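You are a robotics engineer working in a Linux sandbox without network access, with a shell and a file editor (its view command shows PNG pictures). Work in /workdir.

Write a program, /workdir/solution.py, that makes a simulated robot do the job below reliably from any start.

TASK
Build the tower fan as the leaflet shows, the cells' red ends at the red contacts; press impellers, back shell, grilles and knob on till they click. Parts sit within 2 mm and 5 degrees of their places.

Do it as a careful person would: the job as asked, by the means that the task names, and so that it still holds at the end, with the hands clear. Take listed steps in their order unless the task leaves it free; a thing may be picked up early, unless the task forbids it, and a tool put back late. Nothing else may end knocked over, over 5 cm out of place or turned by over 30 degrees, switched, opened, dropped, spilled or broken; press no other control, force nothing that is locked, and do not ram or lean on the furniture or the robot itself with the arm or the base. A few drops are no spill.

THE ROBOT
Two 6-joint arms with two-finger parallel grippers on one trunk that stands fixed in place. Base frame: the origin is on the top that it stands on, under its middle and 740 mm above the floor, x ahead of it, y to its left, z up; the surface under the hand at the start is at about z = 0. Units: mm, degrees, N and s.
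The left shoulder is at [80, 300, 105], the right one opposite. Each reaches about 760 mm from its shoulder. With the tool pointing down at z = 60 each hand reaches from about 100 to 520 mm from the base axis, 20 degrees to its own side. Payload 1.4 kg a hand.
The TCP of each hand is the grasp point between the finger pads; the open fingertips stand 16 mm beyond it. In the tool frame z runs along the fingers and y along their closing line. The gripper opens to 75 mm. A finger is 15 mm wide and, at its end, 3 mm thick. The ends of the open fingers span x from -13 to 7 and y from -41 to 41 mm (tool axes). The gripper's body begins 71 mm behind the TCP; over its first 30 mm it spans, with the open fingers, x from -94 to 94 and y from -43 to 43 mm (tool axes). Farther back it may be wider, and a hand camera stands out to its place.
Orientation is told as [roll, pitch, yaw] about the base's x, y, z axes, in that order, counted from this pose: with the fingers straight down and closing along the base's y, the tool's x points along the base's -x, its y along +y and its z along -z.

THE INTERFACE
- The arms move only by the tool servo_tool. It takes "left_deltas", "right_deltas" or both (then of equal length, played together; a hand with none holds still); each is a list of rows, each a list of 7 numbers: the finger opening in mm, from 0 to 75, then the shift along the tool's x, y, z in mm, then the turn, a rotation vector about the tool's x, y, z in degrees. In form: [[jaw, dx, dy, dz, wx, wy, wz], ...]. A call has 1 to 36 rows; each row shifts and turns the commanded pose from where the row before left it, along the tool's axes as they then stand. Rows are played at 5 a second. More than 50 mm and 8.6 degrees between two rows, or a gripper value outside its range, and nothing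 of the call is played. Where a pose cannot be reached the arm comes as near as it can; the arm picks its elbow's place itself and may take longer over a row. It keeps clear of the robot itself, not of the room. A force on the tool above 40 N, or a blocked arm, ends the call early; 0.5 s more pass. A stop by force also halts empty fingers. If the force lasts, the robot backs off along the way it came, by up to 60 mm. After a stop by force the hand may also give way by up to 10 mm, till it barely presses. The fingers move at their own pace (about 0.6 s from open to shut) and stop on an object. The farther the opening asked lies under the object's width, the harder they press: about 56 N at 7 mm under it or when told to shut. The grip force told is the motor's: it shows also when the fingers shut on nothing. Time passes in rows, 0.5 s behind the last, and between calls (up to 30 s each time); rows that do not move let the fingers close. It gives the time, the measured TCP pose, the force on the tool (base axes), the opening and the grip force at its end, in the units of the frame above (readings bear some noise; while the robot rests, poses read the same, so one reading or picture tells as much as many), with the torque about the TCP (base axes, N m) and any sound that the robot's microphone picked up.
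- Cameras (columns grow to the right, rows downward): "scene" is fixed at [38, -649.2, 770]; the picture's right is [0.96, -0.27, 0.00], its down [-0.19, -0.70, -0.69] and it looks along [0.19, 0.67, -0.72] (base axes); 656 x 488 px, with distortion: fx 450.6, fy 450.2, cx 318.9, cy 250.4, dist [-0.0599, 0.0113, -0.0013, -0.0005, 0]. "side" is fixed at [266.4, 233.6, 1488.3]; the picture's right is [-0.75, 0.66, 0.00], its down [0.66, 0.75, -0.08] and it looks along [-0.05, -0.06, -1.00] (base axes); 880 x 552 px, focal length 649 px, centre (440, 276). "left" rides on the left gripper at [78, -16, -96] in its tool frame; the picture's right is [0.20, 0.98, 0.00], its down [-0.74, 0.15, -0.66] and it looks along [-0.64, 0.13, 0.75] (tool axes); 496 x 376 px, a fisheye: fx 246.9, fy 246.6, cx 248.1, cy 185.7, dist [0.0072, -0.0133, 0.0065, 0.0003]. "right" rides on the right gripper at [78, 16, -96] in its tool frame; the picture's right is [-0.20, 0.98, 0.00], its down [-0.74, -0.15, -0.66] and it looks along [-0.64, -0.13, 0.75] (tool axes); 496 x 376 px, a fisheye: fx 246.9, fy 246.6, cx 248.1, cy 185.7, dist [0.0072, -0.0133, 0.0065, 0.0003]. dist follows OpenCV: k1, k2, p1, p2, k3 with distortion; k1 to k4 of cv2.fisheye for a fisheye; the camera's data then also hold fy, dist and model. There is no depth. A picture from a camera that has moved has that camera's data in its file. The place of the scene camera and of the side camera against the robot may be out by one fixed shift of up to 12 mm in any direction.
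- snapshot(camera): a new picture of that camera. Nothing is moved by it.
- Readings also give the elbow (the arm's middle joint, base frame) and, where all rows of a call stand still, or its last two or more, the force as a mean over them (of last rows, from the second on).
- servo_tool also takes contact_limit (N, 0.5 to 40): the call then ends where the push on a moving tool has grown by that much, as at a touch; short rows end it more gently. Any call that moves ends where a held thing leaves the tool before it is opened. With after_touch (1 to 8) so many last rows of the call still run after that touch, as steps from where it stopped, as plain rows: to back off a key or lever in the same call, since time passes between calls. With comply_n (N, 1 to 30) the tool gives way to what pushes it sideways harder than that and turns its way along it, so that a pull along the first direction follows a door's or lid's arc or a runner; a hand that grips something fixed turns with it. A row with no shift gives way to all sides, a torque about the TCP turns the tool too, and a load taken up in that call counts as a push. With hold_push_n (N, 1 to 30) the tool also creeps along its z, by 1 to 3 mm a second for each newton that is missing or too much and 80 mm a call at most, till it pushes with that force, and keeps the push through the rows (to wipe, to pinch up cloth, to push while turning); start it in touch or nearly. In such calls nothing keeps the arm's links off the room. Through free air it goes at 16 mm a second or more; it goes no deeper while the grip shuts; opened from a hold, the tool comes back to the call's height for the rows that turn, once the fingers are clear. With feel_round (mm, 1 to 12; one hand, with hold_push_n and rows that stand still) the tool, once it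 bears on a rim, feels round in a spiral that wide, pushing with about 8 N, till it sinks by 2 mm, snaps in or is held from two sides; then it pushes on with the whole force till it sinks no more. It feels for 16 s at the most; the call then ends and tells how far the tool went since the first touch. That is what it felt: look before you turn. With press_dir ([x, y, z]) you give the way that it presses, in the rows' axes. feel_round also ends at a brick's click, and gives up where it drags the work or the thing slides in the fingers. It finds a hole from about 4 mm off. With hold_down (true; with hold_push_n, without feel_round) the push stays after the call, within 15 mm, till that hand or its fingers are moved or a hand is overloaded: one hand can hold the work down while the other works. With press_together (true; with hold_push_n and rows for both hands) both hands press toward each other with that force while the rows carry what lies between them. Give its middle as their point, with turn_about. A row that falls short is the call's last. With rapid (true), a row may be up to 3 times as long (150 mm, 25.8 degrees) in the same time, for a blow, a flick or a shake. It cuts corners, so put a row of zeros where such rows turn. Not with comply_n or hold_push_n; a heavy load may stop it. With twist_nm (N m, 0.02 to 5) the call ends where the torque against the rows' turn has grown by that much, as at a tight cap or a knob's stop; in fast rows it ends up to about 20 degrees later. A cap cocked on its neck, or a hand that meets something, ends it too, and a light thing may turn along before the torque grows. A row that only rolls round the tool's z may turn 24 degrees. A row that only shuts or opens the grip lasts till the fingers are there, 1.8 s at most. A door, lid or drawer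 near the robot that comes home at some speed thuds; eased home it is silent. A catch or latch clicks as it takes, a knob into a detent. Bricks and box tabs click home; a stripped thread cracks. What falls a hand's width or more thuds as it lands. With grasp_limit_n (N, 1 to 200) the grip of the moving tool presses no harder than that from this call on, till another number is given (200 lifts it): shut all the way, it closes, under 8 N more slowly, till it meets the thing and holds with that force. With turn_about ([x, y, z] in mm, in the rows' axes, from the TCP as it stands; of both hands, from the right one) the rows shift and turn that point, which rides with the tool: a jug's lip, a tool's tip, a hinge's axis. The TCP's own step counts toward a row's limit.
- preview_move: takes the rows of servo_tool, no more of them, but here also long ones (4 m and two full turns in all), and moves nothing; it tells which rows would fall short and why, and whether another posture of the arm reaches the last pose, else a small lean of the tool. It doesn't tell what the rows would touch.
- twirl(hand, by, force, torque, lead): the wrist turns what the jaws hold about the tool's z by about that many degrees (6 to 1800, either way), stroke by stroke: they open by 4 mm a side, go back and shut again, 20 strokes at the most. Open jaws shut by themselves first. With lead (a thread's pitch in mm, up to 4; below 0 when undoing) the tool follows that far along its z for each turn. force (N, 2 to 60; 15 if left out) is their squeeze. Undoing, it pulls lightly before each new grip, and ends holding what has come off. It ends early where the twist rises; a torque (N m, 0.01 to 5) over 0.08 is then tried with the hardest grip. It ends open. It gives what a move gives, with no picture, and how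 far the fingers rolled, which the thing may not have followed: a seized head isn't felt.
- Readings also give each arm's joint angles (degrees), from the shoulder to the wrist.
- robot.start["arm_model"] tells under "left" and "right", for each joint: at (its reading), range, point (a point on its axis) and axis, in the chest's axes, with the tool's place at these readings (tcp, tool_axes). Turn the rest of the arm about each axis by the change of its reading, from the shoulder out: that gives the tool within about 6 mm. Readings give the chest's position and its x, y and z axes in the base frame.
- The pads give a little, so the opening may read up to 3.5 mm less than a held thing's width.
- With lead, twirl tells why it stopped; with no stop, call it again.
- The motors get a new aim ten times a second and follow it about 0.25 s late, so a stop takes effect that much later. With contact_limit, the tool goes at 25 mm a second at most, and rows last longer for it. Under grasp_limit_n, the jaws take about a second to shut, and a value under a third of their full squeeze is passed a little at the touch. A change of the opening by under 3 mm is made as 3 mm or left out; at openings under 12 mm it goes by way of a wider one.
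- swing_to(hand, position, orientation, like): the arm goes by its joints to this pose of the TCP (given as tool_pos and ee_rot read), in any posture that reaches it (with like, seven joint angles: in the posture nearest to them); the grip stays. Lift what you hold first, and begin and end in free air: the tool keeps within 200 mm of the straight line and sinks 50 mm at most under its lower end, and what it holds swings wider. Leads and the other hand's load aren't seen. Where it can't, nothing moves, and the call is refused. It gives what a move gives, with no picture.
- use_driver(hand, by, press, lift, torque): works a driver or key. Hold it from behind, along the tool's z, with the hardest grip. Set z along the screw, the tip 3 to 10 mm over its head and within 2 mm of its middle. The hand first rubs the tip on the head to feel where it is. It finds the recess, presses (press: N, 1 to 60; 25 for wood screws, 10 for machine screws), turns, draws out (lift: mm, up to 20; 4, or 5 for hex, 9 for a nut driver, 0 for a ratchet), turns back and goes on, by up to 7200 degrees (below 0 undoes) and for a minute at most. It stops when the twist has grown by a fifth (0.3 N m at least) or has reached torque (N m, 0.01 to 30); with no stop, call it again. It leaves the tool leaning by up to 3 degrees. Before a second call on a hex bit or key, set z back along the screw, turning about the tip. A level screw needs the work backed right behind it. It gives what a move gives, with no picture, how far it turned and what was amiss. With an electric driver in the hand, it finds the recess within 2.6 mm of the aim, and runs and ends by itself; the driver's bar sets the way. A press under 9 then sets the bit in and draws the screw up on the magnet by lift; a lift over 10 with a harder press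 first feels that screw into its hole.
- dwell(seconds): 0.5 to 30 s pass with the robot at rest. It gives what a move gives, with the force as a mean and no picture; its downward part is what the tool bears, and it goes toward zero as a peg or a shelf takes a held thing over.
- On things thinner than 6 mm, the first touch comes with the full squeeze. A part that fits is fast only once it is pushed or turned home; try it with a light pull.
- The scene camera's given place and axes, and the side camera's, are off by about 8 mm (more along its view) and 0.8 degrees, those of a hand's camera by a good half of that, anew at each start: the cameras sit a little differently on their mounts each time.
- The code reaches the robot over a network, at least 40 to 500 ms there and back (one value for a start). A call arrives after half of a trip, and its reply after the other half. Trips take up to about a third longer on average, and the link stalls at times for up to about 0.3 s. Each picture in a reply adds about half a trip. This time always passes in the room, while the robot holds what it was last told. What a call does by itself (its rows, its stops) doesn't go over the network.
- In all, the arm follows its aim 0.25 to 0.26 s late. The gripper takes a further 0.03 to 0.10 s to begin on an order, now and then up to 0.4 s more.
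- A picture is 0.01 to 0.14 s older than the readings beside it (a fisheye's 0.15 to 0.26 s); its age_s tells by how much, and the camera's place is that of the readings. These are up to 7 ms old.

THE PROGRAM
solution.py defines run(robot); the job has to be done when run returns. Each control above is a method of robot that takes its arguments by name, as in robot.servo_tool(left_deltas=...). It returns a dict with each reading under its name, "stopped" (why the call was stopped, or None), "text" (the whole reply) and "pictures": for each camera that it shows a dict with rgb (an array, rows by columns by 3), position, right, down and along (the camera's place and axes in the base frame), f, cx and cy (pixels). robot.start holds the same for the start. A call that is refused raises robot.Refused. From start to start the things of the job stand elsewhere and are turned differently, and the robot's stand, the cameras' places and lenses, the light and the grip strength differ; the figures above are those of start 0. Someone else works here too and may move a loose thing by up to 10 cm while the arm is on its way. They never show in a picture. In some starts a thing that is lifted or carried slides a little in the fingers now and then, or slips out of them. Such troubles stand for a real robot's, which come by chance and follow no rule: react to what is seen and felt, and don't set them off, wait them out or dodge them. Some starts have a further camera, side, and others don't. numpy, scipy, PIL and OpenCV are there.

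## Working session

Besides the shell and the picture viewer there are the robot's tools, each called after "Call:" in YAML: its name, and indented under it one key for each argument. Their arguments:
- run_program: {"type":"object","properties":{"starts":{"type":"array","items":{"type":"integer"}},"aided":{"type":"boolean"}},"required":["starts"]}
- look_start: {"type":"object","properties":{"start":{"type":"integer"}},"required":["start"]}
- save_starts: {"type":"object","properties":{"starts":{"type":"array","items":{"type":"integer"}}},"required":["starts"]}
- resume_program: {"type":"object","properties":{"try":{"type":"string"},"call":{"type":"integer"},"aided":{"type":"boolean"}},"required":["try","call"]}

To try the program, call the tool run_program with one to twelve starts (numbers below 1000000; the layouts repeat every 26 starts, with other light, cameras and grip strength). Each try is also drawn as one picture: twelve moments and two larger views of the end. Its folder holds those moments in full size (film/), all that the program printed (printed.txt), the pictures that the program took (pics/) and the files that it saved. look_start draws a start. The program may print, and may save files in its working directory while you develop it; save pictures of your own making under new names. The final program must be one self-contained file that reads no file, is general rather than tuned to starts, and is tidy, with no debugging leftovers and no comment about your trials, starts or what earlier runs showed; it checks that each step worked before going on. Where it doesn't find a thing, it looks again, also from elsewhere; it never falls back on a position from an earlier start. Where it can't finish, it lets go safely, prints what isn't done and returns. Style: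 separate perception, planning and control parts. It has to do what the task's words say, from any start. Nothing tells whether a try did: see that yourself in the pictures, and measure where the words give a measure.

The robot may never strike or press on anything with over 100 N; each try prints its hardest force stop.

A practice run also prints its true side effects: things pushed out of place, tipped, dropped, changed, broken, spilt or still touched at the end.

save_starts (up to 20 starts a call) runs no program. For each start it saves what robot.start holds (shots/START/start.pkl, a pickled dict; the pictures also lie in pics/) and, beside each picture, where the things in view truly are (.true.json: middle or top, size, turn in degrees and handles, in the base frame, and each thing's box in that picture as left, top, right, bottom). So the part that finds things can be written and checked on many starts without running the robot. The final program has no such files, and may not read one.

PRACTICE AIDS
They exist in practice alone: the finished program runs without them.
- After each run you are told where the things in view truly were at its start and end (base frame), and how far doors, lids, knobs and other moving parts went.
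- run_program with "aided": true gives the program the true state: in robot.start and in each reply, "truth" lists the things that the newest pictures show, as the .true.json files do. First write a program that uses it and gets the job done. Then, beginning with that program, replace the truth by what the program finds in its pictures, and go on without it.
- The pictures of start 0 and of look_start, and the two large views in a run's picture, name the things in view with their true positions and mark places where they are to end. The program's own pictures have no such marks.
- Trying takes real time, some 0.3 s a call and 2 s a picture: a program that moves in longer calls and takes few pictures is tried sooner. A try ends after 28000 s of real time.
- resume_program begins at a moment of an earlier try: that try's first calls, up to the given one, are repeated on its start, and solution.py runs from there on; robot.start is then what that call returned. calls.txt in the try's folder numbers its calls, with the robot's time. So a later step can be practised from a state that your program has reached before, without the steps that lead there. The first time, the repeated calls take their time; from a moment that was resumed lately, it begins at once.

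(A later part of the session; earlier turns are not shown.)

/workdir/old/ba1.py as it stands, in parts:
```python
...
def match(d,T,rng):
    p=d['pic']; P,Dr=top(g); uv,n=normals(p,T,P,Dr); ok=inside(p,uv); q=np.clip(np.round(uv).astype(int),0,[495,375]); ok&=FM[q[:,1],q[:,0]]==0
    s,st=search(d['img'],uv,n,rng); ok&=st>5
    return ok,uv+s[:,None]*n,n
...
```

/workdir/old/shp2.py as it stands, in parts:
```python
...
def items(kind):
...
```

Call:
run_program:
  starts: [0,1,2,3,4,5,6,7,9,10,14,18]
  aided: true

```text
start 0: the program ran to its end; ended at 1210 s after 807 calls; force stops 0; side effects: none; picture: runs/013_start0/film.png
truly, at the start (base frame, mm): tower fan motor middle [151.0, 450.0, 20.0], turned 158.0 degrees; air duct middle [159.0, -46.0, 13.0], turned 29.0 degrees; tower fan motor middle [513.0, 507.0, 20.0], turned 20.0 degrees; air duct middle [201.0, -200.0, 13.0], turned 16.0 degrees; tower fan motor middle [252.0, 446.0, 20.0], turned 152.0 degrees; air duct middle [345.0, -344.0, 13.0], turned 18.0 degrees; red-tipped cell middle [332.0, 369.0, 17.0], turned -78.0 degrees; red-tipped cell middle [538.0, 389.0, 9.0], turned -43.0 degrees; control board middle [468.0, -158.0, 26.0], turned 75.0 degrees; impeller middle [457.0, 245.0, 7.0], turned -2.0 degrees; impeller middle [443.0, 346.0, 7.0], turned -135.0 degrees; impeller middle [314.0, 566.0, 7.0], turned 86.0 degrees; tower fan back shell middle [383.0, 138.0, 21.0], turned -89.0 degrees; speed knob middle [396.0, -222.0, 8.0], turned -150.0 degrees; inlet grille middle [341.0, -118.0, 6.0], turned 146.0 degrees; inlet grille middle [227.0, -379.0, 6.0], turned 1.0 degrees
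truly, at the end (base frame, mm): air duct middle [280.0, 109.0, 50.0], turned 14.0 degrees; tower fan motor middle [280.0, 47.0, 29.0], turned 19.0 degrees; air duct middle [280.0, 47.0, 50.0], turned 76.0 degrees; red-tipped cell middle [296.0, 182.0, 30.0], turned -90.0 degrees; control board middle [280.0, 240.0, 48.0], turned 90.0 degrees; impeller middle [280.0, 109.0, 49.0], turned -144.0 degrees; tower fan back shell middle [280.0, 109.0, 47.0], turned -90.0 degrees; speed knob middle [280.0, 240.0, 72.0], turned -103.0 degrees; inlet grille middle [280.0, 109.0, 70.0], turned -4.0 degrees; inlet grille middle [280.0, -15.0, 70.0], turned 121.0 degrees; inlet grille middle [280.0, 47.0, 70.0], turned -6.0 degrees; cell rest middle [353.0, 373.0, 6.0], turned -78.0 degrees; tower fan front shell middle [280.0, 109.0, 20.0], turned -90.0 degrees

start 1: the program ran to its end; ended at 627 s after 360 calls; force stops 0; side effects: none; picture: runs/013_start1/film.png
truly, at the start (base frame, mm): tower fan motor middle [121.0, -31.0, 20.0], turned 117.0 degrees; air duct middle [48.0, -460.0, 13.0], turned -143.0 degrees; tower fan motor middle [269.0, 387.0, 20.0], turned 143.0 degrees; air duct middle [2.0, -127.0, 13.0], turned -74.0 degrees; tower fan motor middle [173.0, 303.0, 20.0], turned 160.0 degrees; air duct middle [354.0, -259.0, 13.0], turned 75.0 degrees; red-tipped cell middle [352.0, 201.0, 17.0], turned 100.0 degrees; red-tipped cell middle [466.0, 309.0, 9.0], turned -69.0 degrees; control board middle [344.0, -342.0, 26.0], turned -172.0 degrees; impeller middle [124.0, 165.0, 7.0], turned -2.0 degrees; impeller middle [264.0, 291.0, 7.0], turned 180.0 degrees; impeller middle [364.0, 331.0, 7.0], turned -113.0 degrees;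 tower fan back shell middle [345.0, -4.0, 21.0], turned 94.0 degrees; speed knob middle [433.0, -494.0, 8.0], turned 3.0 degrees; inlet grille middle [212.0, -304.0, 6.0], turned 162.0 degrees; inlet grille middle [174.0, -447.0, 6.0], turned 16.0 degrees
truly, at the end (base frame, mm): tower fan motor middle [230.0, -164.0, 29.0], turned 133.0 degrees; air duct middle [230.0, -102.0, 50.0], turned 68.0 degrees; tower fan motor middle [230.0, -39.0, 29.0], turned 33.0 degrees; air duct middle [2.0, -127.0, 13.0], turned -74.0 degrees; tower fan motor middle [230.0, -101.0, 29.0], turned 160.0 degrees; air duct middle [230.0, -39.0, 50.0], turned 150.0 degrees; red-tipped cell middle [352.0, 201.0, 17.0], turned 100.0 degrees; red-tipped cell middle [466.0, 309.0, 9.0], turned -69.0 degrees; control board middle [344.0, -342.0, 26.0], turned -172.0 degrees; impeller middle [230.0, -164.0, 49.0], turned 85.0 degrees; impeller middle [230.0, -39.0, 49.0], turned 97.0 degrees; impeller middle [230.0, -101.0, 49.0], turned -76.0 degrees; tower fan back shell middle [345.0, -4.0, 21.0], turned 94.0 degrees; speed knob middle [433.0, -494.0, 8.0], turned 3.0 degrees; inlet grille middle [212.0, -304.0, 6.0], turned 162.0 degrees; inlet grille middle [174.0, -447.0, 6.0], turned 16.0 degrees

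start 2: the program ran to its end; ended at 470 s after 271 calls; force stops 1, the hardest at 40 N; side effects: none; picture: runs/013_start2/film.png
truly, at the start (base frame, mm): tower fan motor middle [174.0, 50.0, 20.0], turned -50.0 degrees; air duct middle [304.0, -420.0, 13.0], turned 173.0 degrees; tower fan motor middle [149.0, 631.0, 20.0], turned 79.0 degrees; air duct middle [201.0, -216.0, 13.0], turned -153.0 degrees; tower fan motor middle [410.0, 333.0, 20.0], turned 58.0 degrees; air duct middle [150.0, -104.0, 13.0], turned 72.0 degrees; red-tipped cell middle [329.0, 352.0, 9.0], turned 118.0 degrees; red-tipped cell middle [409.0, 479.0, 9.0], turned 92.0 degrees; control board middle [134.0, -25.0, 26.0], turned 114.0 degrees; impeller middle [154.0, 227.0, 7.0], turned -84.0 degrees; impeller middle [618.0, 383.0, 7.0], turned 93.0 degrees; impeller middle [238.0, 436.0, 7.0], turned 39.0 degrees; tower fan back shell middle [434.0, 83.0, 21.0], turned -91.0 degrees; speed knob middle [508.0, -176.0, 8.0], turned -63.0 degrees; inlet grille middle [424.0, -206.0, 6.0], turned -173.0 degrees; inlet grille middle [334.0, -134.0, 6.0], turned 85.0 degrees
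truly, at the end (base frame, mm): tower fan motor middle [280.0, 50.0, 29.0], turned -65.0 degrees; air duct middle [304.0, -420.0, 13.0], turned 173.0 degrees; tower fan motor middle [280.0, -12.0, 29.0], turned -26.0 degrees; air duct middle [201.0, -216.0, 13.0], turned -153.0 degrees; tower fan motor middle [280.0, 111.0, 29.0], turned -32.0 degrees; air duct middle [150.0, -104.0, 13.0], turned 72.0 degrees; red-tipped cell middle [329.0, 352.0, 9.0], turned 118.0 degrees; red-tipped cell middle [409.0, 479.0, 9.0], turned 92.0 degrees; control board middle [134.0, -25.0, 26.0], turned 114.0 degrees; impeller middle [280.0, 50.0, 49.0], turned 178.0 degrees; impeller middle [618.0, 383.0, 7.0], turned 93.0 degrees; impeller middle [280.0, -12.0, 49.0], turned -88.0 degrees; tower fan back shell middle [434.0, 83.0, 21.0], turned -91.0 degrees; speed knob middle [508.0, -176.0, 8.0], turned -63.0 degrees; inlet grille middle [424.0, -206.0, 6.0], turned -173.0 degrees; inlet grille middle [334.0, -134.0, 6.0], turned 85.0 degrees

start 3: the program ran to its end; ended at 335 s after 156 calls; force stops 0; side effects: none; picture: runs/013_start3/film.png
truly, at the start (base frame, mm): tower fan motor middle [48.0, 150.0, 20.0], turned 131.0 degrees; air duct middle [185.0, -264.0, 13.0], turned 166.0 degrees; tower fan motor middle [299.0, 629.0, 20.0], turned 114.0 degrees; air duct middle [168.0, 109.0, 13.0], turned 104.0 degrees; tower fan motor middle [196.0, 311.0, 20.0], turned -153.0 degrees; air duct middle [352.0, -317.0, 13.0], turned 76.0 degrees; red-tipped cell middle [345.0, 325.0, 9.0], turned -173.0 degrees; red-tipped cell middle [413.0, 447.0, 9.0], turned 69.0 degrees; control board middle [448.0, -192.0, 26.0], turned -139.0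 degrees; impeller middle [478.0, 191.0, 7.0], turned 178.0 degrees; impeller middle [546.0, 420.0, 7.0], turned 83.0 degrees; impeller middle [331.0, 525.0, 7.0], turned -122.0 degrees; tower fan back shell middle [394.0, 112.0, 21.0], turned -83.0 degrees; speed knob middle [265.0, -206.0, 8.0], turned 86.0 degrees; inlet grille middle [355.0, -120.0, 6.0], turned -64.0 degrees; inlet grille middle [160.0, -174.0, 6.0], turned -57.0 degrees
truly, at the end (base frame, mm): tower fan motor middle [48.0, 150.0, 20.0], turned 131.0 degrees; air duct middle [185.0, -264.0, 13.0], turned 166.0 degrees; tower fan motor middle [280.0, -13.0, 29.0], turned -21.0 degrees; air duct middle [168.0, 109.0, 13.0], turned 104.0 degrees; tower fan motor middle [280.0, 49.0, 29.0], turned 42.0 degrees; air duct middle [352.0, -317.0, 13.0], turned 76.0 degrees; red-tipped cell middle [345.0, 325.0, 9.0], turned -173.0 degrees; red-tipped cell middle [413.0, 447.0, 9.0], turned 69.0 degrees; control board middle [448.0, -192.0, 26.0], turned -139.0 degrees; impeller middle [478.0, 191.0, 7.0], turned 178.0 degrees; impeller middle [546.0, 420.0, 7.0], turned 83.0 degrees; impeller middle [331.0, 525.0, 7.0], turned -122.0 degrees; tower fan back shell middle [394.0, 112.0, 21.0], turned -83.0 degrees; speed knob middle [265.0, -206.0, 8.0], turned 86.0 degrees; inlet grille middle [355.0, -120.0, 6.0], turned -64.0 degrees; inlet grille middle [160.0, -174.0, 6.0], turned -57.0 degrees

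start 4: the program ran to its end; ended at 393 s after 180 calls; force stops 0; side effects: none; picture: runs/013_start4/film.png
truly, at the start (base frame, mm): tower fan motor middle [346.0, 276.0, 20.0], turned 103.0 degrees; air duct middle [157.0, -93.0, 13.0], turned 115.0 degrees; tower fan motor middle [147.0, 2.0, 20.0], turned -156.0 degrees; air duct middle [359.0, -209.0, 13.0], turned -24.0 degrees; tower fan motor middle [235.0, 409.0, 20.0], turned -20.0 degrees; air duct middle [535.0, -349.0, 13.0], turned 174.0 degrees; red-tipped cell middle [439.0, 278.0, 17.0], turned -99.0 degrees; red-tipped cell middle [340.0, 406.0, 9.0], turned 8.0 degrees; control board middle [106.0, -177.0, 26.0], turned 38.0 degrees; impeller middle [467.0, 83.0, 7.0], turned 54.0 degrees; impeller middle [117.0, 194.0, 7.0], turned -54.0 degrees; impeller middle [312.0, 353.0, 7.0], turned 15.0 degrees; tower fan back shell middle [377.0, 18.0, 21.0], turned -88.0 degrees; speed knob middle [462.0, -298.0, 8.0], turned -167.0 degrees; inlet grille middle [410.0, -507.0, 6.0], turned 62.0 degrees; inlet grille middle [268.0, -252.0, 6.0], turned 157.0 degrees
truly, at the end (base frame, mm): tower fan motor middle [279.0, 12.0, 29.0], turned 13.0 degrees; air duct middle [157.0, -93.0, 13.0], turned 115.0 degrees; tower fan motor middle [147.0, 2.0, 20.0], turned -156.0 degrees; air duct middle [359.0, -209.0, 13.0], turned -24.0 degrees; tower fan motor middle [280.0, -50.0, 29.0], turned -139.0 degrees; air duct middle [535.0, -349.0, 13.0], turned 174.0 degrees; red-tipped cell middle [439.0, 278.0, 17.0], turned -99.0 degrees; red-tipped cell middle [340.0, 406.0, 9.0], turned 8.0 degrees; control board middle [106.0, -177.0, 26.0], turned 38.0 degrees;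 impeller middle [467.0, 83.0, 7.0], turned 54.0 degrees; impeller middle [117.0, 194.0, 7.0], turned -54.0 degrees; impeller middle [312.0, 353.0, 7.0], turned 15.0 degrees; tower fan back shell middle [377.0, 18.0, 21.0], turned -88.0 degrees; speed knob middle [462.0, -298.0, 8.0], turned -167.0 degrees; inlet grille middle [410.0, -507.0, 6.0], turned 62.0 degrees; inlet grille middle [268.0, -252.0, 6.0], turned 157.0 degrees

start 5: the program ran to its end; ended at 1705 s after 1170 calls; force stops 0; side effects: none; picture: runs/013_start5/film.png
truly, at the start (base frame, mm): tower fan motor middle [226.0, 393.0, 20.0], turned 70.0 degrees; air duct middle [266.0, -328.0, 13.0], turned 91.0 degrees; tower fan motor middle [501.0, 497.0, 20.0], turned -62.0 degrees; air duct middle [239.0, -132.0, 13.0], turned -3.0 degrees; tower fan motor middle [352.0, 537.0, 20.0], turned -57.0 degrees; air duct middle [148.0, -53.0, 13.0], turned 117.0 degrees; red-tipped cell middle [336.0, 396.0, 17.0], turned -111.0 degrees; red-tipped cell middle [377.0, 380.0, 17.0], turned -111.0 degrees; control board middle [465.0, 97.0, 26.0], turned -106.0 degrees; impeller middle [302.0, 311.0, 7.0], turned 58.0 degrees; impeller middle [444.0, 366.0, 7.0], turned 4.0 degrees; impeller middle [160.0, 488.0, 7.0], turned -104.0 degrees; tower fan back shell middle [383.0, 126.0, 21.0], turned -88.0 degrees; speed knob middle [118.0, -190.0, 8.0], turned 52.0 degrees; inlet grille middle [162.0, 135.0, 6.0], turned -173.0 degrees; inlet grille middle [444.0, -96.0, 6.0], turned 29.0 degrees
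truly, at the end (base frame, mm): tower fan motor middle [280.0, 112.0, 29.0], turned -45.0 degrees; air duct middle [280.0, -12.0, 50.0], turned -162.0 degrees; tower fan motor middle [280.0, -12.0, 29.0], turned -92.0 degrees; air duct middle [280.0, 50.0, 50.0], turned 57.0 degrees; tower fan motor middle [280.0, 49.0, 29.0], turned 168.0 degrees; air duct middle [280.0, 112.0, 50.0], turned 103.0 degrees; red-tipped cell middle [296.0, 185.0, 30.0], turned -90.0 degrees; red-tipped cell middle [265.0, 185.0, 30.0], turned -90.0 degrees; control board middle [280.0, 242.0, 48.0], turned -90.0 degrees; impeller middle [280.0, 49.0, 49.0], turned -95.0 degrees; impeller middle [280.0, -12.0, 49.0], turned 159.0 degrees; tower fan back shell middle [280.0, 111.0, 47.0], turned -90.0 degrees; speed knob middle [118.0, -190.0, 8.0], turned 52.0 degrees; inlet grille middle [280.0, 112.0, 70.0], turned 157.0 degrees; inlet grille middle [280.0, 50.0, 70.0], turned 88.0 degrees; inlet grille middle [280.0, -12.0, 70.0], turned 139.0 degrees

start 6: the program ran to its end; ended at 495 s after 279 calls; force stops 0; side effects: none; picture: runs/013_start6/film.png
truly, at the start (base frame, mm): tower fan motor middle [333.0, 62.0, 20.0], turned 174.0 degrees; air duct middle [116.0, -451.0, 13.0], turned -26.0 degrees; tower fan motor middle [307.0, 214.0, 20.0], turned -40.0 degrees; air duct middle [159.0, -162.0, 13.0], turned -143.0 degrees; tower fan motor middle [486.0, 211.0, 20.0], turned -95.0 degrees; air duct middle [170.0, -268.0, 13.0], turned 110.0 degrees; red-tipped cell middle [453.0, 117.0, 9.0], turned 17.0 degrees; red-tipped cell middle [561.0, 87.0, 9.0], turned 64.0 degrees; control board middle [334.0, -554.0, 26.0], turned -149.0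 degrees; impeller middle [204.0, 49.0, 7.0], turned 106.0 degrees; impeller middle [169.0, 110.0, 7.0], turned 80.0 degrees; impeller middle [44.0, 152.0, 7.0], turned -144.0 degrees; tower fan back shell middle [381.0, -154.0, 21.0], turned -93.0 degrees; speed knob middle [450.0, -112.0, 8.0], turned 109.0 degrees; inlet grille middle [528.0, -480.0, 6.0], turned -106.0 degrees; inlet grille middle [455.0, -385.0, 6.0], turned 23.0 degrees
truly, at the end (base frame, mm): tower fan motor middle [279.0, -191.0, 29.0], turned -67.0 degrees; air duct middle [116.0, -451.0, 13.0], turned -26.0 degrees; tower fan motor middle [280.0, -253.0, 29.0], turned -85.0 degrees; air duct middle [159.0, -162.0, 13.0], turned -143.0 degrees; tower fan motor middle [279.0, -315.0, 29.0], turned 144.0 degrees; air duct middle [170.0, -268.0, 13.0], turned 110.0 degrees; red-tipped cell middle [453.0, 117.0, 9.0], turned 17.0 degrees; red-tipped cell middle [561.0, 87.0, 9.0], turned 64.0 degrees; control board middle [334.0, -554.0, 26.0], turned -149.0 degrees; impeller middle [279.0, -191.0, 49.0], turned 113.0 degrees; impeller middle [280.0, -253.0, 49.0], turned 100.0 degrees; impeller middle [44.0, 152.0, 7.0], turned -144.0 degrees; tower fan back shell middle [381.0, -154.0, 21.0], turned -93.0 degrees; speed knob middle [450.0, -112.0, 8.0], turned 109.0 degrees; inlet grille middle [528.0, -480.0, 6.0], turned -106.0 degrees; inlet grille middle [455.0, -385.0, 6.0], turned 23.0 degrees

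start 7: the program ran to its end; ended at 881 s after 565 calls; force stops 0; side effects: none; picture: runs/013_start7/film.png
truly, at the start (base frame, mm): tower fan motor middle [255.0, 241.0, 20.0], turned -66.0 degrees; air duct middle [133.0, -584.0, 13.0], turned -121.0 degrees; tower fan motor middle [113.0, 69.0, 20.0], turned 88.0 degrees; air duct middle [354.0, -526.0, 13.0], turned 13.0 degrees; tower fan motor middle [469.0, 173.0, 20.0], turned -147.0 degrees; air duct middle [255.0, -648.0, 13.0], turned 129.0 degrees; red-tipped cell middle [340.0, 56.0, 9.0], turned 2.0 degrees; red-tipped cell middle [587.0, 72.0, 9.0], turned -94.0 degrees; control board middle [439.0, -510.0, 26.0], turned -5.0 degrees; impeller middle [174.0, -14.0, 7.0], turned 134.0 degrees; impeller middle [363.0, 8.0, 7.0], turned -103.0 degrees; impeller middle [383.0, 259.0, 7.0], turned 94.0 degrees; tower fan back shell middle [417.0, -212.0, 21.0], turned -70.0 degrees; speed knob middle [214.0, -575.0, 8.0], turned 63.0 degrees; inlet grille middle [169.0, -263.0, 6.0], turned -127.0 degrees; inlet grille middle [548.0, -510.0, 6.0], turned -171.0 degrees
truly, at the end (base frame, mm): tower fan motor middle [279.0, -251.0, 29.0], turned -97.0 degrees; air duct middle [279.0, -313.0, 50.0], turned -135.0 degrees; tower fan motor middle [280.0, -189.0, 29.0], turned 101.0 degrees; air duct middle [279.0, -251.0, 50.0], turned 135.0 degrees; tower fan motor middle [279.0, -313.0, 29.0], turned -58.0 degrees; air duct middle [280.0, -190.0, 50.0], turned -141.0 degrees; red-tipped cell middle [265.0, -116.0, 30.0], turned -91.0 degrees; red-tipped cell middle [588.0, 74.0, 9.0], turned -93.0 degrees; control board middle [439.0, -510.0, 26.0], turned -5.0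 degrees; impeller middle [280.0, -189.0, 49.0], turned 160.0 degrees; impeller middle [279.0, -251.0, 49.0], turned 60.0 degrees; impeller middle [279.0, -313.0, 49.0], turned -122.0 degrees; tower fan back shell middle [417.0, -212.0, 21.0], turned -70.0 degrees; speed knob middle [214.0, -575.0, 8.0], turned 63.0 degrees; inlet grille middle [169.0, -263.0, 6.0], turned -127.0 degrees; inlet grille middle [548.0, -510.0, 6.0], turned -171.0 degrees

start 9: the program ran to its end; ended at 1551 s after 1115 calls; force stops 0; side effects: none; picture: runs/013_start9/film.png
truly, at the start (base frame, mm): tower fan motor middle [223.0, 384.0, 20.0], turned 137.0 degrees; air duct middle [343.0, -136.0, 13.0], turned 154.0 degrees; tower fan motor middle [233.0, 577.0, 20.0], turned -51.0 degrees; air duct middle [525.0, -277.0, 13.0], turned -93.0 degrees; tower fan motor middle [443.0, 514.0, 20.0], turned -1.0 degrees; air duct middle [312.0, -316.0, 13.0], turned -19.0 degrees; red-tipped cell middle [354.0, 430.0, 17.0], turned -96.0 degrees; red-tipped cell middle [398.0, 426.0, 17.0], turned -96.0 degrees; control board middle [464.0, -55.0, 26.0], turned -120.0 degrees; impeller middle [201.0, 78.0, 7.0], turned 30.0 degrees; impeller middle [586.0, 342.0, 7.0], turned -66.0 degrees; impeller middle [391.0, 605.0, 7.0], turned -37.0 degrees; tower fan back shell middle [415.0, 148.0, 21.0], turned -77.0 degrees; speed knob middle [290.0, -210.0, 8.0], turned -149.0 degrees; inlet grille middle [128.0, 59.0, 6.0], turned 1.0 degrees; inlet grille middle [99.0, -114.0, 6.0], turned 85.0 degrees
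truly, at the end (base frame, mm): tower fan motor middle [280.0, 112.0, 29.0], turned 15.0 degrees; air duct middle [280.0, 112.0, 50.0], turned 76.0 degrees; tower fan motor middle [280.0, -13.0, 29.0], turned 158.0 degrees; air duct middle [280.0, 49.0, 50.0], turned 0.0 degrees; tower fan motor middle [280.0, 49.0, 29.0], turned -17.0 degrees; air duct middle [280.0, -13.0, 50.0], turned 102.0 degrees; red-tipped cell middle [264.0, 184.0, 30.0], turned -90.0 degrees; red-tipped cell middle [295.0, 185.0, 30.0], turned -90.0 degrees; control board middle [279.0, 242.0, 48.0], turned 90.0 degrees; impeller middle [280.0, 112.0, 49.0], turned 76.0 degrees; impeller middle [280.0, -13.0, 49.0], turned -130.0 degrees; impeller middle [280.0, 49.0, 49.0], turned -77.0 degrees; tower fan back shell middle [280.0, 111.0, 47.0], turned -90.0 degrees; speed knob middle [279.0, 242.0, 72.0], turned -104.0 degrees; inlet grille middle [279.0, 49.0, 70.0], turned -15.0 degrees; inlet grille middle [279.0, -13.0, 70.0], turned 100.0 degrees

start 10: the program ran to its end; ended at 567 s after 365 calls; force stops 1, the hardest at 40 N; side effects: none; picture: runs/013_start10/film.png
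truly, at the start (base frame, mm): tower fan motor middle [340.0, 672.0, 20.0], turned 3.0 degrees; air duct middle [152.0, 197.0, 13.0], turned -156.0 degrees; tower fan motor middle [205.0, 515.0, 20.0], turned 25.0 degrees; air duct middle [248.0, -128.0, 13.0], turned -68.0 degrees; tower fan motor middle [128.0, 613.0, 20.0], turned 31.0 degrees; air duct middle [108.0, -155.0, 13.0], turned 68.0 degrees; red-tipped cell middle [307.0, 548.0, 17.0], turned -85.0 degrees; red-tipped cell middle [558.0, 530.0, 9.0], turned -168.0 degrees; control board middle [342.0, -84.0, 26.0], turned 3.0 degrees; impeller middle [368.0, 450.0, 7.0], turned -37.0 degrees; impeller middle [436.0, 550.0, 7.0], turned -119.0 degrees; impeller middle [403.0, 696.0, 7.0], turned -82.0 degrees; tower fan back shell middle [403.0, 161.0, 21.0], turned -94.0 degrees; speed knob middle [244.0, -220.0, 8.0], turned 109.0 degrees; inlet grille middle [428.0, -161.0, 6.0], turned 173.0 degrees; inlet grille middle [140.0, 36.0, 6.0], turned -143.0 degrees
truly, at the end (base frame, mm): tower fan motor middle [279.0, 150.0, 29.0], turned 107.0 degrees; air duct middle [279.0, 150.0, 50.0], turned 129.0 degrees; tower fan motor middle [279.0, 212.0, 29.0], turned -126.0 degrees; air duct middle [279.0, 212.0, 50.0], turned -9.0 degrees; tower fan motor middle [279.0, 88.0, 29.0], turned -135.0 degrees; air duct middle [108.0, -155.0, 13.0], turned 68.0 degrees; red-tipped cell middle [307.0, 548.0, 17.0], turned -85.0 degrees; red-tipped cell middle [558.0, 530.0, 9.0], turned -168.0 degrees; control board middle [342.0, -84.0, 26.0], turned 3.0 degrees; impeller middle [279.0, 212.0, 49.0], turned -160.0 degrees; impeller middle [279.0, 150.0, 49.0], turned 114.0 degrees; impeller middle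 [279.0, 88.0, 49.0], turned 130.0 degrees; tower fan back shell middle [403.0, 161.0, 21.0], turned -94.0 degrees; speed knob middle [244.0, -220.0, 8.0], turned 109.0 degrees; inlet grille middle [428.0, -161.0, 6.0], turned 173.0 degrees; inlet grille middle [140.0, 36.0, 6.0], turned -143.0 degrees

start 14: the program ran to its end; ended at 317 s after 143 calls; force stops 0; side effects: none; picture: runs/013_start14/film.png
truly, at the start (base frame, mm): tower fan motor middle [558.0, 338.0, 20.0], turned 74.0 degrees; air duct middle [455.0, -180.0, 13.0], turned 16.0 degrees; tower fan motor middle [97.0, 434.0, 20.0], turned 120.0 degrees; air duct middle [603.0, -266.0, 13.0], turned -63.0 degrees; tower fan motor middle [455.0, 381.0, 20.0], turned 36.0 degrees; air duct middle [253.0, -485.0, 13.0], turned 9.0 degrees; red-tipped cell middle [332.0, 273.0, 17.0], turned -114.0 degrees; red-tipped cell middle [372.0, 255.0, 17.0], turned -114.0 degrees; control board middle [381.0, -170.0, 26.0], turned 150.0 degrees; impeller middle [211.0, 12.0, 7.0], turned -92.0 degrees; impeller middle [175.0, 275.0, 7.0], turned -96.0 degrees; impeller middle [214.0, 500.0, 7.0], turned 103.0 degrees; tower fan back shell middle [414.0, 41.0, 21.0], turned 111.0 degrees; speed knob middle [402.0, -341.0, 8.0], turned 12.0 degrees; inlet grille middle [122.0, 21.0, 6.0], turned 52.0 degrees; inlet grille middle [109.0, -99.0, 6.0], turned -2.0 degrees
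truly, at the end (base frame, mm): tower fan motor middle [280.0, -112.0, 29.0], turned -16.0 degrees; air duct middle [455.0, -180.0, 13.0], turned 16.0 degrees; tower fan motor middle [33.0, 508.0, 20.0], turned 128.0 degrees; air duct middle [603.0, -266.0, 13.0], turned -63.0 degrees; tower fan motor middle [280.0, 12.0, 29.0], turned -114.0 degrees; air duct middle [253.0, -485.0, 13.0], turned 9.0 degrees; red-tipped cell middle [332.0, 273.0, 17.0], turned -114.0 degrees; red-tipped cell middle [372.0, 255.0, 17.0], turned -114.0 degrees; control board middle [381.0, -170.0, 26.0], turned 150.0 degrees; impeller middle [211.0, 12.0, 7.0], turned -92.0 degrees; impeller middle [175.0, 275.0, 7.0], turned -96.0 degrees; impeller middle [214.0, 500.0, 7.0], turned 103.0 degrees; tower fan back shell middle [414.0, 41.0, 21.0], turned 111.0 degrees; speed knob middle [402.0, -341.0, 8.0], turned 12.0 degrees; inlet grille middle [122.0, 21.0, 6.0], turned 52.0 degrees; inlet grille middle [109.0, -99.0, 6.0], turned -2.0 degrees

start 18: the program ran to its end; ended at 1098 s after 769 calls; force stops 0; side effects: none; picture: runs/013_start18/film.png
truly, at the start (base frame, mm): tower fan motor middle [158.0, 663.0, 20.0], turned 104.0 degrees; air duct middle [428.0, -284.0, 13.0], turned -1.0 degrees; tower fan motor middle [138.0, 575.0, 20.0], turned -56.0 degrees; air duct middle [250.0, -66.0, 13.0], turned -84.0 degrees; tower fan motor middle [85.0, 429.0, 20.0], turned -109.0 degrees; air duct middle [141.0, -91.0, 13.0], turned 60.0 degrees; red-tipped cell middle [329.0, 482.0, 9.0], turned 150.0 degrees; red-tipped cell middle [425.0, 590.0, 9.0], turned 50.0 degrees; control board middle [356.0, -141.0, 26.0], turned 37.0 degrees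; impeller middle [462.0, 366.0, 7.0], turned -110.0 degrees; impeller middle [172.0, 413.0, 7.0], turned -104.0 degrees; impeller middle [337.0, 734.0, 7.0], turned -17.0 degrees; tower fan back shell middle [377.0, 192.0, 21.0], turned -86.0 degrees; speed knob middle [179.0, -226.0, 8.0], turned 52.0 degrees; inlet grille middle [607.0, -63.0, 6.0], turned 118.0 degrees; inlet grille middle [328.0, -56.0, 6.0], turned 1.0 degrees
truly, at the end (base frame, mm): tower fan motor middle [281.0, 87.0, 29.0], turned -62.0 degrees; air duct middle [281.0, 87.0, 50.0], turned -45.0 degrees; tower fan motor middle [281.0, 149.0, 29.0], turned 139.0 degrees; air duct middle [280.0, 211.0, 50.0], turned -100.0 degrees; tower fan motor middle [280.0, 211.0, 29.0], turned 55.0 degrees; air duct middle [281.0, 149.0, 50.0], turned 46.0 degrees; red-tipped cell middle [265.0, 284.0, 30.0], turned -90.0 degrees; red-tipped cell middle [295.0, 284.0, 30.0], turned -90.0 degrees; control board middle [280.0, 342.0, 48.0], turned 89.0 degrees; impeller middle [281.0, 149.0, 49.0], turned 104.0 degrees; impeller middle [280.0, 211.0, 49.0], turned 104.0 degrees; impeller middle [281.0, 87.0, 49.0], turned -122.0 degrees; tower fan back shell middle [280.0, 211.0, 47.0], turned -90.0 degrees; speed knob middle [179.0, -226.0, 8.0], turned 52.0 degrees; inlet grille middle [607.0, -63.0, 6.0], turned 118.0 degrees; inlet grille middle [281.0, 149.0, 70.0], turned 2.0 degrees
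```

```bash
cd /workdir && cat > summ.sh <<'E'
#!/bin/bash
for d in $(ls -d runs/$1_start* | sort -t t -k3 -n); do echo "== ${d#*start}"; grep -E "^(SURVEY|PRINT|SEARCH|END|Trace|  STOP|  REFUSED|[A-Za-z]*Error)" $d/notes.txt | sed 's/PRINT Trying again://; s/^SURVEY [0-9.]* \[.*\]/SURVEY/' | cut -c1-${2:-170} | uniq -c | sed 's/^ *1 //; s/^ *//' ; done
E
chmod +x summ.sh; ./summ.sh 013
```

```text
== 0
SURVEY {} cpu 20
the back shell is not where it was.
SEARCH back shell 2 calls
PRINT The fan is built.
END t 1209.80 calls 807 pics 193 cpu 70
== 1
SURVEY {} cpu 24
STOP 315 servo_tool {'stopped': None, 't': 565.9, 'right hand out of reach, approached as far as the arm can': "row 19 (row 19: the arm would meet the robot's body; sho
STOP 316 swing_to {'stopped': None, 't': 566.9}
the right arm was stopped: right hand out of reach, approached as far as the arm can.
STOP 319 servo_tool {'stopped': None, 't': 570.8, 'right hand out of reach, approached as far as the arm can': "row 2 (row 2: the arm would meet the robot's body; short
STOP 320 swing_to {'stopped': None, 't': 571.8}
the right arm was stopped: right hand out of reach, approached as far as the arm can.
STOP 322 servo_tool {'stopped': None, 't': 574.5, 'right hand out of reach, approached as far as the arm can': "row 2 (row 2: the arm would meet the robot's body; short
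STOP 323 swing_to {'stopped': None, 't': 575.5}
the right arm was stopped: right hand out of reach, approached as far as the arm can.
STOP 325 servo_tool {'stopped': None, 't': 578.1, 'right hand out of reach, approached as far as the arm can': "row 2 (row 2: the arm would meet the robot's body; short
STOP 326 swing_to {'stopped': None, 't': 579.1}
the right arm was stopped: right hand out of reach, approached as far as the arm can.
STOP 328 servo_tool {'stopped': None, 't': 581.9, 'right hand out of reach, approached as far as the arm can': "row 2 (row 2: the arm would meet the robot's body; short
STOP 329 swing_to {'stopped': None, 't': 582.9}
the right arm was stopped: right hand out of reach, approached as far as the arm can.
STOP 331 servo_tool {'stopped': None, 't': 585.5, 'right hand out of reach, approached as far as the arm can': "row 2 (row 2: the arm would meet the robot's body; short
STOP 332 swing_to {'stopped': None, 't': 586.5}
the right arm was stopped: right hand out of reach, approached as far as the arm can.
STOP 334 servo_tool {'stopped': None, 't': 589.0, 'right hand out of reach, approached as far as the arm can': "row 2 (row 2: the arm would meet the robot's body; short
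STOP 335 swing_to {'stopped': None, 't': 590.0}
the right arm was stopped: right hand out of reach, approached as far as the arm can.
STOP 337 servo_tool {'stopped': None, 't': 592.5, 'right hand out of reach, approached as far as the arm can': "row 2 (row 2: the arm would meet the robot's body; short
STOP 338 swing_to {'stopped': None, 't': 593.5}
the right arm was stopped: right hand out of reach, approached as far as the arm can.
STOP 340 servo_tool {'stopped': None, 't': 596.1, 'right hand out of reach, approached as far as the arm can': "row 2 (row 2: the arm would meet the robot's body; short
STOP 341 swing_to {'stopped': None, 't': 597.1}
the right arm was stopped: right hand out of reach, approached as far as the arm can.
STOP 343 servo_tool {'stopped': None, 't': 599.6, 'right hand out of reach, approached as far as the arm can': "row 2 (row 2: the arm would meet the robot's body; short
STOP 344 swing_to {'stopped': None, 't': 600.6}
the right arm was stopped: right hand out of reach, approached as far as the arm can.
STOP 346 servo_tool {'stopped': None, 't': 603.1, 'right hand out of reach, approached as far as the arm can': "row 2 (row 2: the arm would meet the robot's body; short
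STOP 347 swing_to {'stopped': None, 't': 604.1}
the right arm was stopped: right hand out of reach, approached as far as the arm can.
STOP 349 servo_tool {'stopped': None, 't': 606.7, 'right hand out of reach, approached as far as the arm can': "row 2 (row 2: the arm would meet the robot's body; short
STOP 350 swing_to {'stopped': None, 't': 607.6}
the right arm was stopped: right hand out of reach, approached as far as the arm can.
STOP 352 servo_tool {'stopped': None, 't': 610.4, 'right hand out of reach, approached as far as the arm can': "row 2 (row 2: the arm would meet the robot's body; short
STOP 353 swing_to {'stopped': None, 't': 611.4}
the right arm was stopped: right hand out of reach, approached as far as the arm can.
STOP 355 servo_tool {'stopped': None, 't': 613.9, 'right hand out of reach, approached as far as the arm can': "row 2 (row 2: the arm would meet the robot's body; short
STOP 356 swing_to {'stopped': None, 't': 615.0}
the right arm was stopped: right hand out of reach, approached as far as the arm can.
STOP 358 servo_tool {'stopped': None, 't': 617.6, 'right hand out of reach, approached as far as the arm can': "row 2 (row 2: the arm would meet the robot's body; short
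STOP 359 swing_to {'stopped': None, 't': 618.7}
the right arm was stopped: right hand out of reach, approached as far as the arm can.
PRINT Not done: a duct could not be built in.
END t 626.70 calls 360 pics 89 cpu 51
== 2
SURVEY {} cpu 27
STOP 100 servo_tool {'stopped': 'stopped in row 27 (left hand): the force on the tool passed its limit at 40 N (the readings are from after the stop); the commanded pos
STOP 101 swing_to {'stopped': None, 't': 218.6, 'stops so far': '1, the hardest at 40 N'}
the left arm was stopped: stopped in row 27 (left hand): the force on the tool passed its limit at 40 N (the readings are from after the stop); the commanded pose is now
STOP 104 servo_tool {'stopped': 'stopped in row 5 (left hand): the arm was blocked; the commanded pose is now the measured one', 't': 223.1, "left joints allow a turn a
STOP 105 swing_to {'stopped': None, 't': 224.1, 'the left forearm leant on something, up to 8 N': '', 'stops so far': '2, the hardest at 40 N'}
the left arm was stopped: stopped in row 5 (left hand): the arm was blocked; the commanded pose is now the measured one.
STOP 108 servo_tool {'stopped': 'stopped in row 5 (left hand): the arm was blocked; the commanded pose is now the measured one', 't': 228.2, "left joints allow a turn a
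STOP 109 swing_to {'stopped': None, 't': 229.1, 'stops so far': '3, the hardest at 40 N'}
the left arm was stopped: stopped in row 5 (left hand): the arm was blocked; the commanded pose is now the measured one.
STOP 115 servo_tool {'stopped': 'stopped in row 12 (left hand): the arm was blocked (forearm on something outside); the commanded pose is now the measured one', 't': 23
STOP 116 swing_to {'stopped': None, 't': 239.7, 'stops so far': '4, the hardest at 40 N'}
the left arm was stopped: stopped in row 12 (left hand): the arm was blocked (forearm on something outside); the commanded pose is now the measured one.
STOP 121 servo_tool {'stopped': 'stopped in row 3 (left hand): the arm was blocked; the commanded pose is now the measured one', 't': 248.3, "left joints allow a turn a
STOP 122 swing_to {'stopped': None, 't': 249.3, 'stops so far': '5, the hardest at 40 N'}
the left arm was stopped: stopped in row 3 (left hand): the arm was blocked; the commanded pose is now the measured one.
STOP 125 servo_tool {'stopped': 'stopped in row 14 (left hand): the arm was blocked (forearm on something outside); the commanded pose is now the measured one', 't': 25
STOP 126 swing_to {'stopped': None, 't': 256.5, 'stops so far': '6, the hardest at 40 N'}
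the left arm was stopped: stopped in row 14 (left hand): the arm was blocked (forearm on something outside); the commanded pose is now the measured one.
STOP 129 servo_tool {'stopped': 'stopped in row 5 (left hand): the arm was blocked; the commanded pose is now the measured one', 't': 260.9, "left joints allow a turn a
STOP 130 swing_to {'stopped': None, 't': 261.9, 'the left forearm leant on something, up to 5 N': '', 'stops so far': '7, the hardest at 40 N'}
the left arm was stopped: stopped in row 5 (left hand): the arm was blocked; the commanded pose is now the measured one.
STOP 133 servo_tool {'stopped': 'stopped in row 5 (left hand): the arm was blocked; the commanded pose is now the measured one', 't': 266.1, "left joints allow a turn a
STOP 134 swing_to {'stopped': None, 't': 267.1, 'stops so far': '8, the hardest at 40 N'}
the left arm was stopped: stopped in row 5 (left hand): the arm was blocked; the commanded pose is now the measured one.
STOP 137 servo_tool {'stopped': 'stopped in row 4 (left hand): the arm was blocked; the commanded pose is now the measured one', 't': 271.2, "left joints allow a turn a
STOP 138 swing_to {'stopped': None, 't': 272.1, 'stops so far': '9, the hardest at 40 N'}
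the left arm was stopped: stopped in row 4 (left hand): the arm was blocked; the commanded pose is now the measured one.
STOP 141 servo_tool {'stopped': 'stopped in row 5 (left hand): the arm was blocked; the commanded pose is now the measured one', 't': 276.3, "left joints allow a turn a
STOP 142 swing_to {'stopped': None, 't': 277.2, 'stops so far': '10, the hardest at 40 N'}
the left arm was stopped: stopped in row 5 (left hand): the arm was blocked; the commanded pose is now the measured one.
STOP 145 servo_tool {'stopped': 'stopped in row 4 (left hand): the arm was blocked; the commanded pose is now the measured one', 't': 281.6, "left joints allow a turn a
STOP 146 swing_to {'stopped': None, 't': 282.6, 'stops so far': '11, the hardest at 40 N'}
the left arm was stopped: stopped in row 4 (left hand): the arm was blocked; the commanded pose is now the measured one.
STOP 149 servo_tool {'stopped': 'stopped in row 5 (left hand): the arm was blocked; the commanded pose is now the measured one', 't': 286.6, "left joints allow a turn a
STOP 150 swing_to {'stopped': None, 't': 287.6, 'stops so far': '12, the hardest at 40 N'}
the left arm was stopped: stopped in row 5 (left hand): the arm was blocked; the commanded pose is now the measured one.
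STOP 157 servo_tool {'stopped': 'stopped in row 4 (left hand): the arm was blocked; the commanded pose is now the measured one', 't': 296.7, "left joints allow a turn a
STOP 158 swing_to {'stopped': None, 't': 297.7, 'stops so far': '13, the hardest at 40 N'}
the left arm was stopped: stopped in row 4 (left hand): the arm was blocked; the commanded pose is now the measured one.
15  no way is left to take a impeller.
PRINT Not done: a impeller could not be built in.
END t 470.40 calls 271 pics 65 cpu 46
== 3
SURVEY {'motor': -1, 'duct': 1} cpu 27
the motor is not where it was.
STOP 75 servo_tool {'stopped': 'stopped in row 23 (left hand): the arm was blocked; the commanded pose is now the measured one', 't': 180.1, "left joints allow a turn a
STOP 76 swing_to {'stopped': None, 't': 181.0, 'stops so far': 1}
the left arm was stopped: stopped in row 23 (left hand): the arm was blocked; the commanded pose is now the measured one.
SEARCH motor 4 calls
STOP 123 servo_tool {'stopped': None, 't': 263.8, 'left hand out of reach, approached as far as the arm can': "row 2 (row 2: the arm would meet the robot's body; short 
STOP 124 swing_to {'stopped': None, 't': 264.7, 'stops so far': 1}
the left arm was stopped: left hand out of reach, approached as far as the arm can.
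STOP 129 servo_tool {'stopped': None, 't': 276.0, 'left hand out of reach, approached as far as the arm can': "row 2 (row 2: the arm would meet the robot's body; short 
STOP 130 swing_to {'stopped': None, 't': 276.9, 'stops so far': 1}
the left arm was stopped: left hand out of reach, approached as far as the arm can.
STOP 135 servo_tool {'stopped': None, 't': 289.0, 'left hand out of reach, approached as far as the arm can': "row 2 (row 2: the arm would meet the robot's body; short 
STOP 136 swing_to {'stopped': None, 't': 289.9, 'stops so far': 1}
the left arm was stopped: left hand out of reach, approached as far as the arm can.
STOP 141 servo_tool {'stopped': None, 't': 303.5, 'left hand out of reach, approached as far as the arm can': "row 2 (row 2: the arm would meet the robot's body; short 
STOP 142 swing_to {'stopped': None, 't': 304.4, 'stops so far': 1}
the left arm was stopped: left hand out of reach, approached as far as the arm can.
STOP 147 servo_tool {'stopped': None, 't': 312.3, 'left hand out of reach, approached as far as the arm can': "row 2 (row 2: the arm would meet the robot's body; short 
STOP 148 swing_to {'stopped': None, 't': 313.1, 'stops so far': 1}
the left arm was stopped: left hand out of reach, approached as far as the arm can.
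STOP 152 servo_tool {'stopped': None, 't': 326.9, 'right hand out of reach, approached as far as the arm can': 'row 23 (row 23: the arm would meet the other arm; short 
STOP 153 swing_to {'stopped': None, 't': 327.8, 'stops so far': 1}
the right arm was stopped: right hand out of reach, approached as far as the arm can.
STOP 154 servo_tool {'stopped': None, 't': 329.1, 'right hand out of reach, approached as far as the arm can': 'row 3 (row 3: the arm would meet the other arm; short by
STOP 155 swing_to {'stopped': None, 't': 329.9, 'stops so far': 1}
PRINT Not done: the right arm was stopped: right hand out of reach, approached as far as the arm can.
END t 335.20 calls 156 pics 42 cpu 40
== 4
SURVEY {'motor': -1} cpu 30
STOP 178 servo_tool {'stopped': None, 't': 385.4, 'left hand out of reach, approached as far as the arm can': 'row 32 (row 32: the arm would meet the other arm; short b
STOP 179 swing_to {'stopped': None, 't': 386.2}
PRINT Not done: the left arm was stopped: left hand out of reach, approached as far as the arm can.
END t 392.90 calls 180 pics 57 cpu 64
== 5
SURVEY {'knob': -1} cpu 28
3  the impeller does not go in.
SEARCH knob 11 calls
STOP 1161 servo_tool {'stopped': None, 't': 1681.9, 'left hand out of reach, approached as far as the arm can': 'row 6 (row 6: the arm would meet the other arm; short b
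STOP 1162 swing_to {'stopped': None, 't': 1682.8}
the left arm was stopped: left hand out of reach, approached as far as the arm can.
STOP 1165 servo_tool {'stopped': None, 't': 1690.8, 'left hand out of reach, approached as far as the arm can': 'row 24 (row 24: the arm would meet the other arm; short
STOP 1166 swing_to {'stopped': None, 't': 1691.7}
the left arm was stopped: left hand out of reach, approached as far as the arm can.
STOP 1167 servo_tool {'stopped': None, 't': 1692.7, 'left hand out of reach, approached as far as the arm can': 'row 2 (row 2: the arm would meet the other arm; short b
STOP 1168 swing_to {'stopped': None, 't': 1693.6}
PRINT Not done: the left arm was stopped: left hand out of reach, approached as far as the arm can.
END t 1705.00 calls 1170 pics 251 cpu 88
== 6
SURVEY {'impeller': 2, 'cell': 2} cpu 26
STOP 256 servo_tool {'stopped': None, 't': 455.7, 'right hand out of reach, approached as far as the arm can': "row 1 (row 1: the arm would meet the robot's body; short
STOP 257 swing_to {'stopped': None, 't': 456.6}
the right arm was stopped: right hand out of reach, approached as far as the arm can.
no way is left to take a impeller.
STOP 263 servo_tool {'stopped': None, 't': 466.5, 'right hand out of reach, approached as far as the arm can': "row 2 (row 2: the arm would meet the robot's body; short
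REFUSED swing_to it found no way there; nothing moved
the right arm was stopped: right hand out of reach, approached as far as the arm can.
12  no way is left to take a impeller.
PRINT Not done: a impeller could not be built in.
END t 495.10 calls 278 pics 73 cpu 54
== 7
SURVEY {} cpu 26
the left hand does not get down to its place.
no way is left to take a cell.
the left hand does not get down to its place.
no way is left to take a cell.
the left hand does not get down to its place.
no way is left to take a cell.
the left hand does not get down to its place.
no way is left to take a cell.
STOP 547 servo_tool {'stopped': 'stopped in row 27 (left hand): the arm was blocked; the commanded pose is now the measured one', 't': 849.0, "left joints allow a turn 
STOP 548 swing_to {'stopped': None, 't': 849.8, 'hardest press of base, trunk or arm so far': '33 N', 'stops so far': 1}
the left arm was stopped: stopped in row 27 (left hand): the arm was blocked; the commanded pose is now the measured one.
3  no way is left to take a cell.
PRINT Not done: a cell could not be built in.
END t 880.70 calls 565 pics 128 cpu 77
== 9
SURVEY {} cpu 28
the impeller does not go in.
2  the duct does not go in.
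the duct is not where it was.
PRINT The fan is built.
END t 1551.30 calls 1115 pics 264 cpu 90
== 10
SURVEY {} cpu 26
STOP 243 servo_tool {'stopped': 'stopped in row 3 (left hand): the force on the tool passed its limit at 40 N (the readings are from after the stop); the commanded pose
STOP 244 swing_to {'stopped': None, 't': 401.3, 'stops so far': '1, the hardest at 40 N'}
the left arm was stopped: stopped in row 3 (left hand): the force on the tool passed its limit at 40 N (the readings are from after the stop); the commanded pose is now 
STOP 354 servo_tool {'stopped': None, 't': 539.9, 'left hand out of reach, approached as far as the arm can': "row 2 (row 2: the arm would meet the robot's body; short 
STOP 355 swing_to {'stopped': None, 't': 540.7, 'stops so far': '1, the hardest at 40 N'}
the left arm was stopped: left hand out of reach, approached as far as the arm can.
STOP 360 servo_tool {'stopped': None, 't': 552.8, 'left hand out of reach, approached as far as the arm can': "row 2 (row 2: the arm would meet the robot's body; short 
STOP 361 swing_to {'stopped': "stopped (left hand): the arm was blocked (hand on the robot's body); the commanded pose is now the measured one", 't': 553.6, 'stops so f
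the left arm was stopped: left hand out of reach, approached as far as the arm can.
STOP 362 servo_tool {'stopped': None, 't': 555.2, 'left hand out of reach, approached as far as the arm can': 'row 5 (row 5: the arm would meet the other arm; short by 
STOP 363 swing_to {'stopped': None, 't': 556.0, 'stops so far': '2, the hardest at 40 N'}
PRINT Not done: the left arm was stopped: left hand out of reach, approached as far as the arm can.
END t 567.20 calls 365 pics 95 cpu 50
== 14
SURVEY {} cpu 28
the motor is not where it was.
14  no way is left to take a motor.
PRINT Not done: a motor could not be built in.
END t 316.90 calls 143 pics 40 cpu 38
== 18
SURVEY {} cpu 25
STOP 49 servo_tool {'stopped': None, 't': 136.2, 'left hand out of reach, approached as far as the arm can': "row 1 (row 1: the arm would meet the robot's body; short b
STOP 50 swing_to {'stopped': None, 't': 137.0}
the left arm was stopped: left hand out of reach, approached as far as the arm can.
the duct is not where it was.
the fingers shut to 0.0 mm on the cell.
the cell is not where it was.
15  no way is left to take a grille.
PRINT Not done: a grille could not be built in.
END t 1098.40 calls 769 pics 170 cpu 70
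```

```bash
cd /workdir && cat > ins.py <<'E'
import sys,glob,re,collections
R=collections.defaultdict(list)
for f in sorted(glob.glob(f'/workdir/runs/{sys.argv[1]}_start*/notes.txt')):
    k=f.split('start')[1].split('/')[0]; cur=None
    for l in open(f):
        m=re.match(r'([A-Z]+)( SHELL)? ([LR]) .*-> (seat|table).* ck (\d+)',l)
        if m: cur=dict(k=k,ck=m[5],h=[],p=[],done=0,lower=0); (R[m[1]] if m[4]=='seat' else []).append(cur)
        elif cur:
            if l.startswith('  sink'): cur['h'].append(float(l.split()[3]))
            if l.startswith('   press'): cur['p'].append(int(l.split()[1]))
            if l.startswith('  DONE'): cur['done']=1
for kind,L in R.items():
    L=[c for c in L if c['h']]; one=[c for c in L if len(c['h'])==1 and c['done']]
    print(kind,len(L),'first-time',len(one),'h',[min(c['h'][0] for c in one),max(c['h'][0] for c in one)] if one else '','force',dict(collections.Counter(c['p'][-1] for c in L if c['done'] and c['p'])))
    for c in L:
        if c not in one: print('    ',c['k'],'ck',c['ck'],'OK' if c['done'] else 'FAIL',' '.join('%.1f'%h for h in c['h']),'presses',len(c['p']))
E
python3 ins.py 013
```

```text
MOTOR 33 first-time 30 h [-1.41, 0.98] force {5: 33}
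     14 ck 44 OK 14.8 14.5 -0.3 presses 1
     4 ck 83 OK 17.3 15.2 -0.4 presses 1
     5 ck 117 OK 15.7 0.8 presses 1
IMPELLER 29 first-time 23 h [-0.18, 2.21] force {18: 22, 22: 3}
     1 ck 131 OK 9.0 6.8 0.9 presses 2
     5 ck 188 FAIL 9.8 10.0 6.4 10.3 6.6 8.8 6.7 7.2 7.8 4.0 presses 0
     5 ck 434 FAIL 9.0 8.0 8.0 8.4 10.5 8.3 9.1 6.7 9.6 -0.8 presses 0
     5 ck 581 FAIL 9.6 8.4 9.7 8.9 8.2 10.7 8.5 10.2 7.1 -0.5 presses 0
     5 ck 699 OK 7.8 0.3 presses 2
     9 ck 221 FAIL 7.2 7.9 7.5 8.8 7.3 7.5 10.9 8.1 9.7 -0.1 presses 0
DUCT 21 first-time 17 h [-0.88, 1.49] force {5: 19}
     9 ck 362 OK 4.1 0.2 presses 1
     9 ck 401 FAIL 6.1 5.2 7.5 5.1 7.4 6.9 6.2 4.4 8.3 1.2 presses 0
     9 ck 581 FAIL 5.7 6.6 5.7 6.8 6.7 7.2 8.3 7.3 5.5 0.3 presses 0
     9 ck 711 OK 6.1 4.5 7.4 0.2 presses 1
CELL 9 first-time 6 h [-0.0, 0.78] force {5: 9}
     0 ck 356 OK 11.8 11.4 12.3 8.7 8.5 7.8 0.5 presses 1
     18 ck 441 OK 12.7 1.2 presses 1
     7 ck 382 OK 12.3 12.1 0.9 presses 1
BOARD 4 first-time 4 h [-1.26, 0.16] force {5: 4}
BACK 4 first-time 3 h [0.49, 1.61] force {22: 2, 26: 2}
     0 ck 597 OK 3.9 3.6 1.0 presses 3
GRILLE 11 first-time 11 h [0.47, 3.37] force {22: 10, 26: 1}
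KNOB 2 first-time 2 h [1.21, 1.26] force {18: 2}
```

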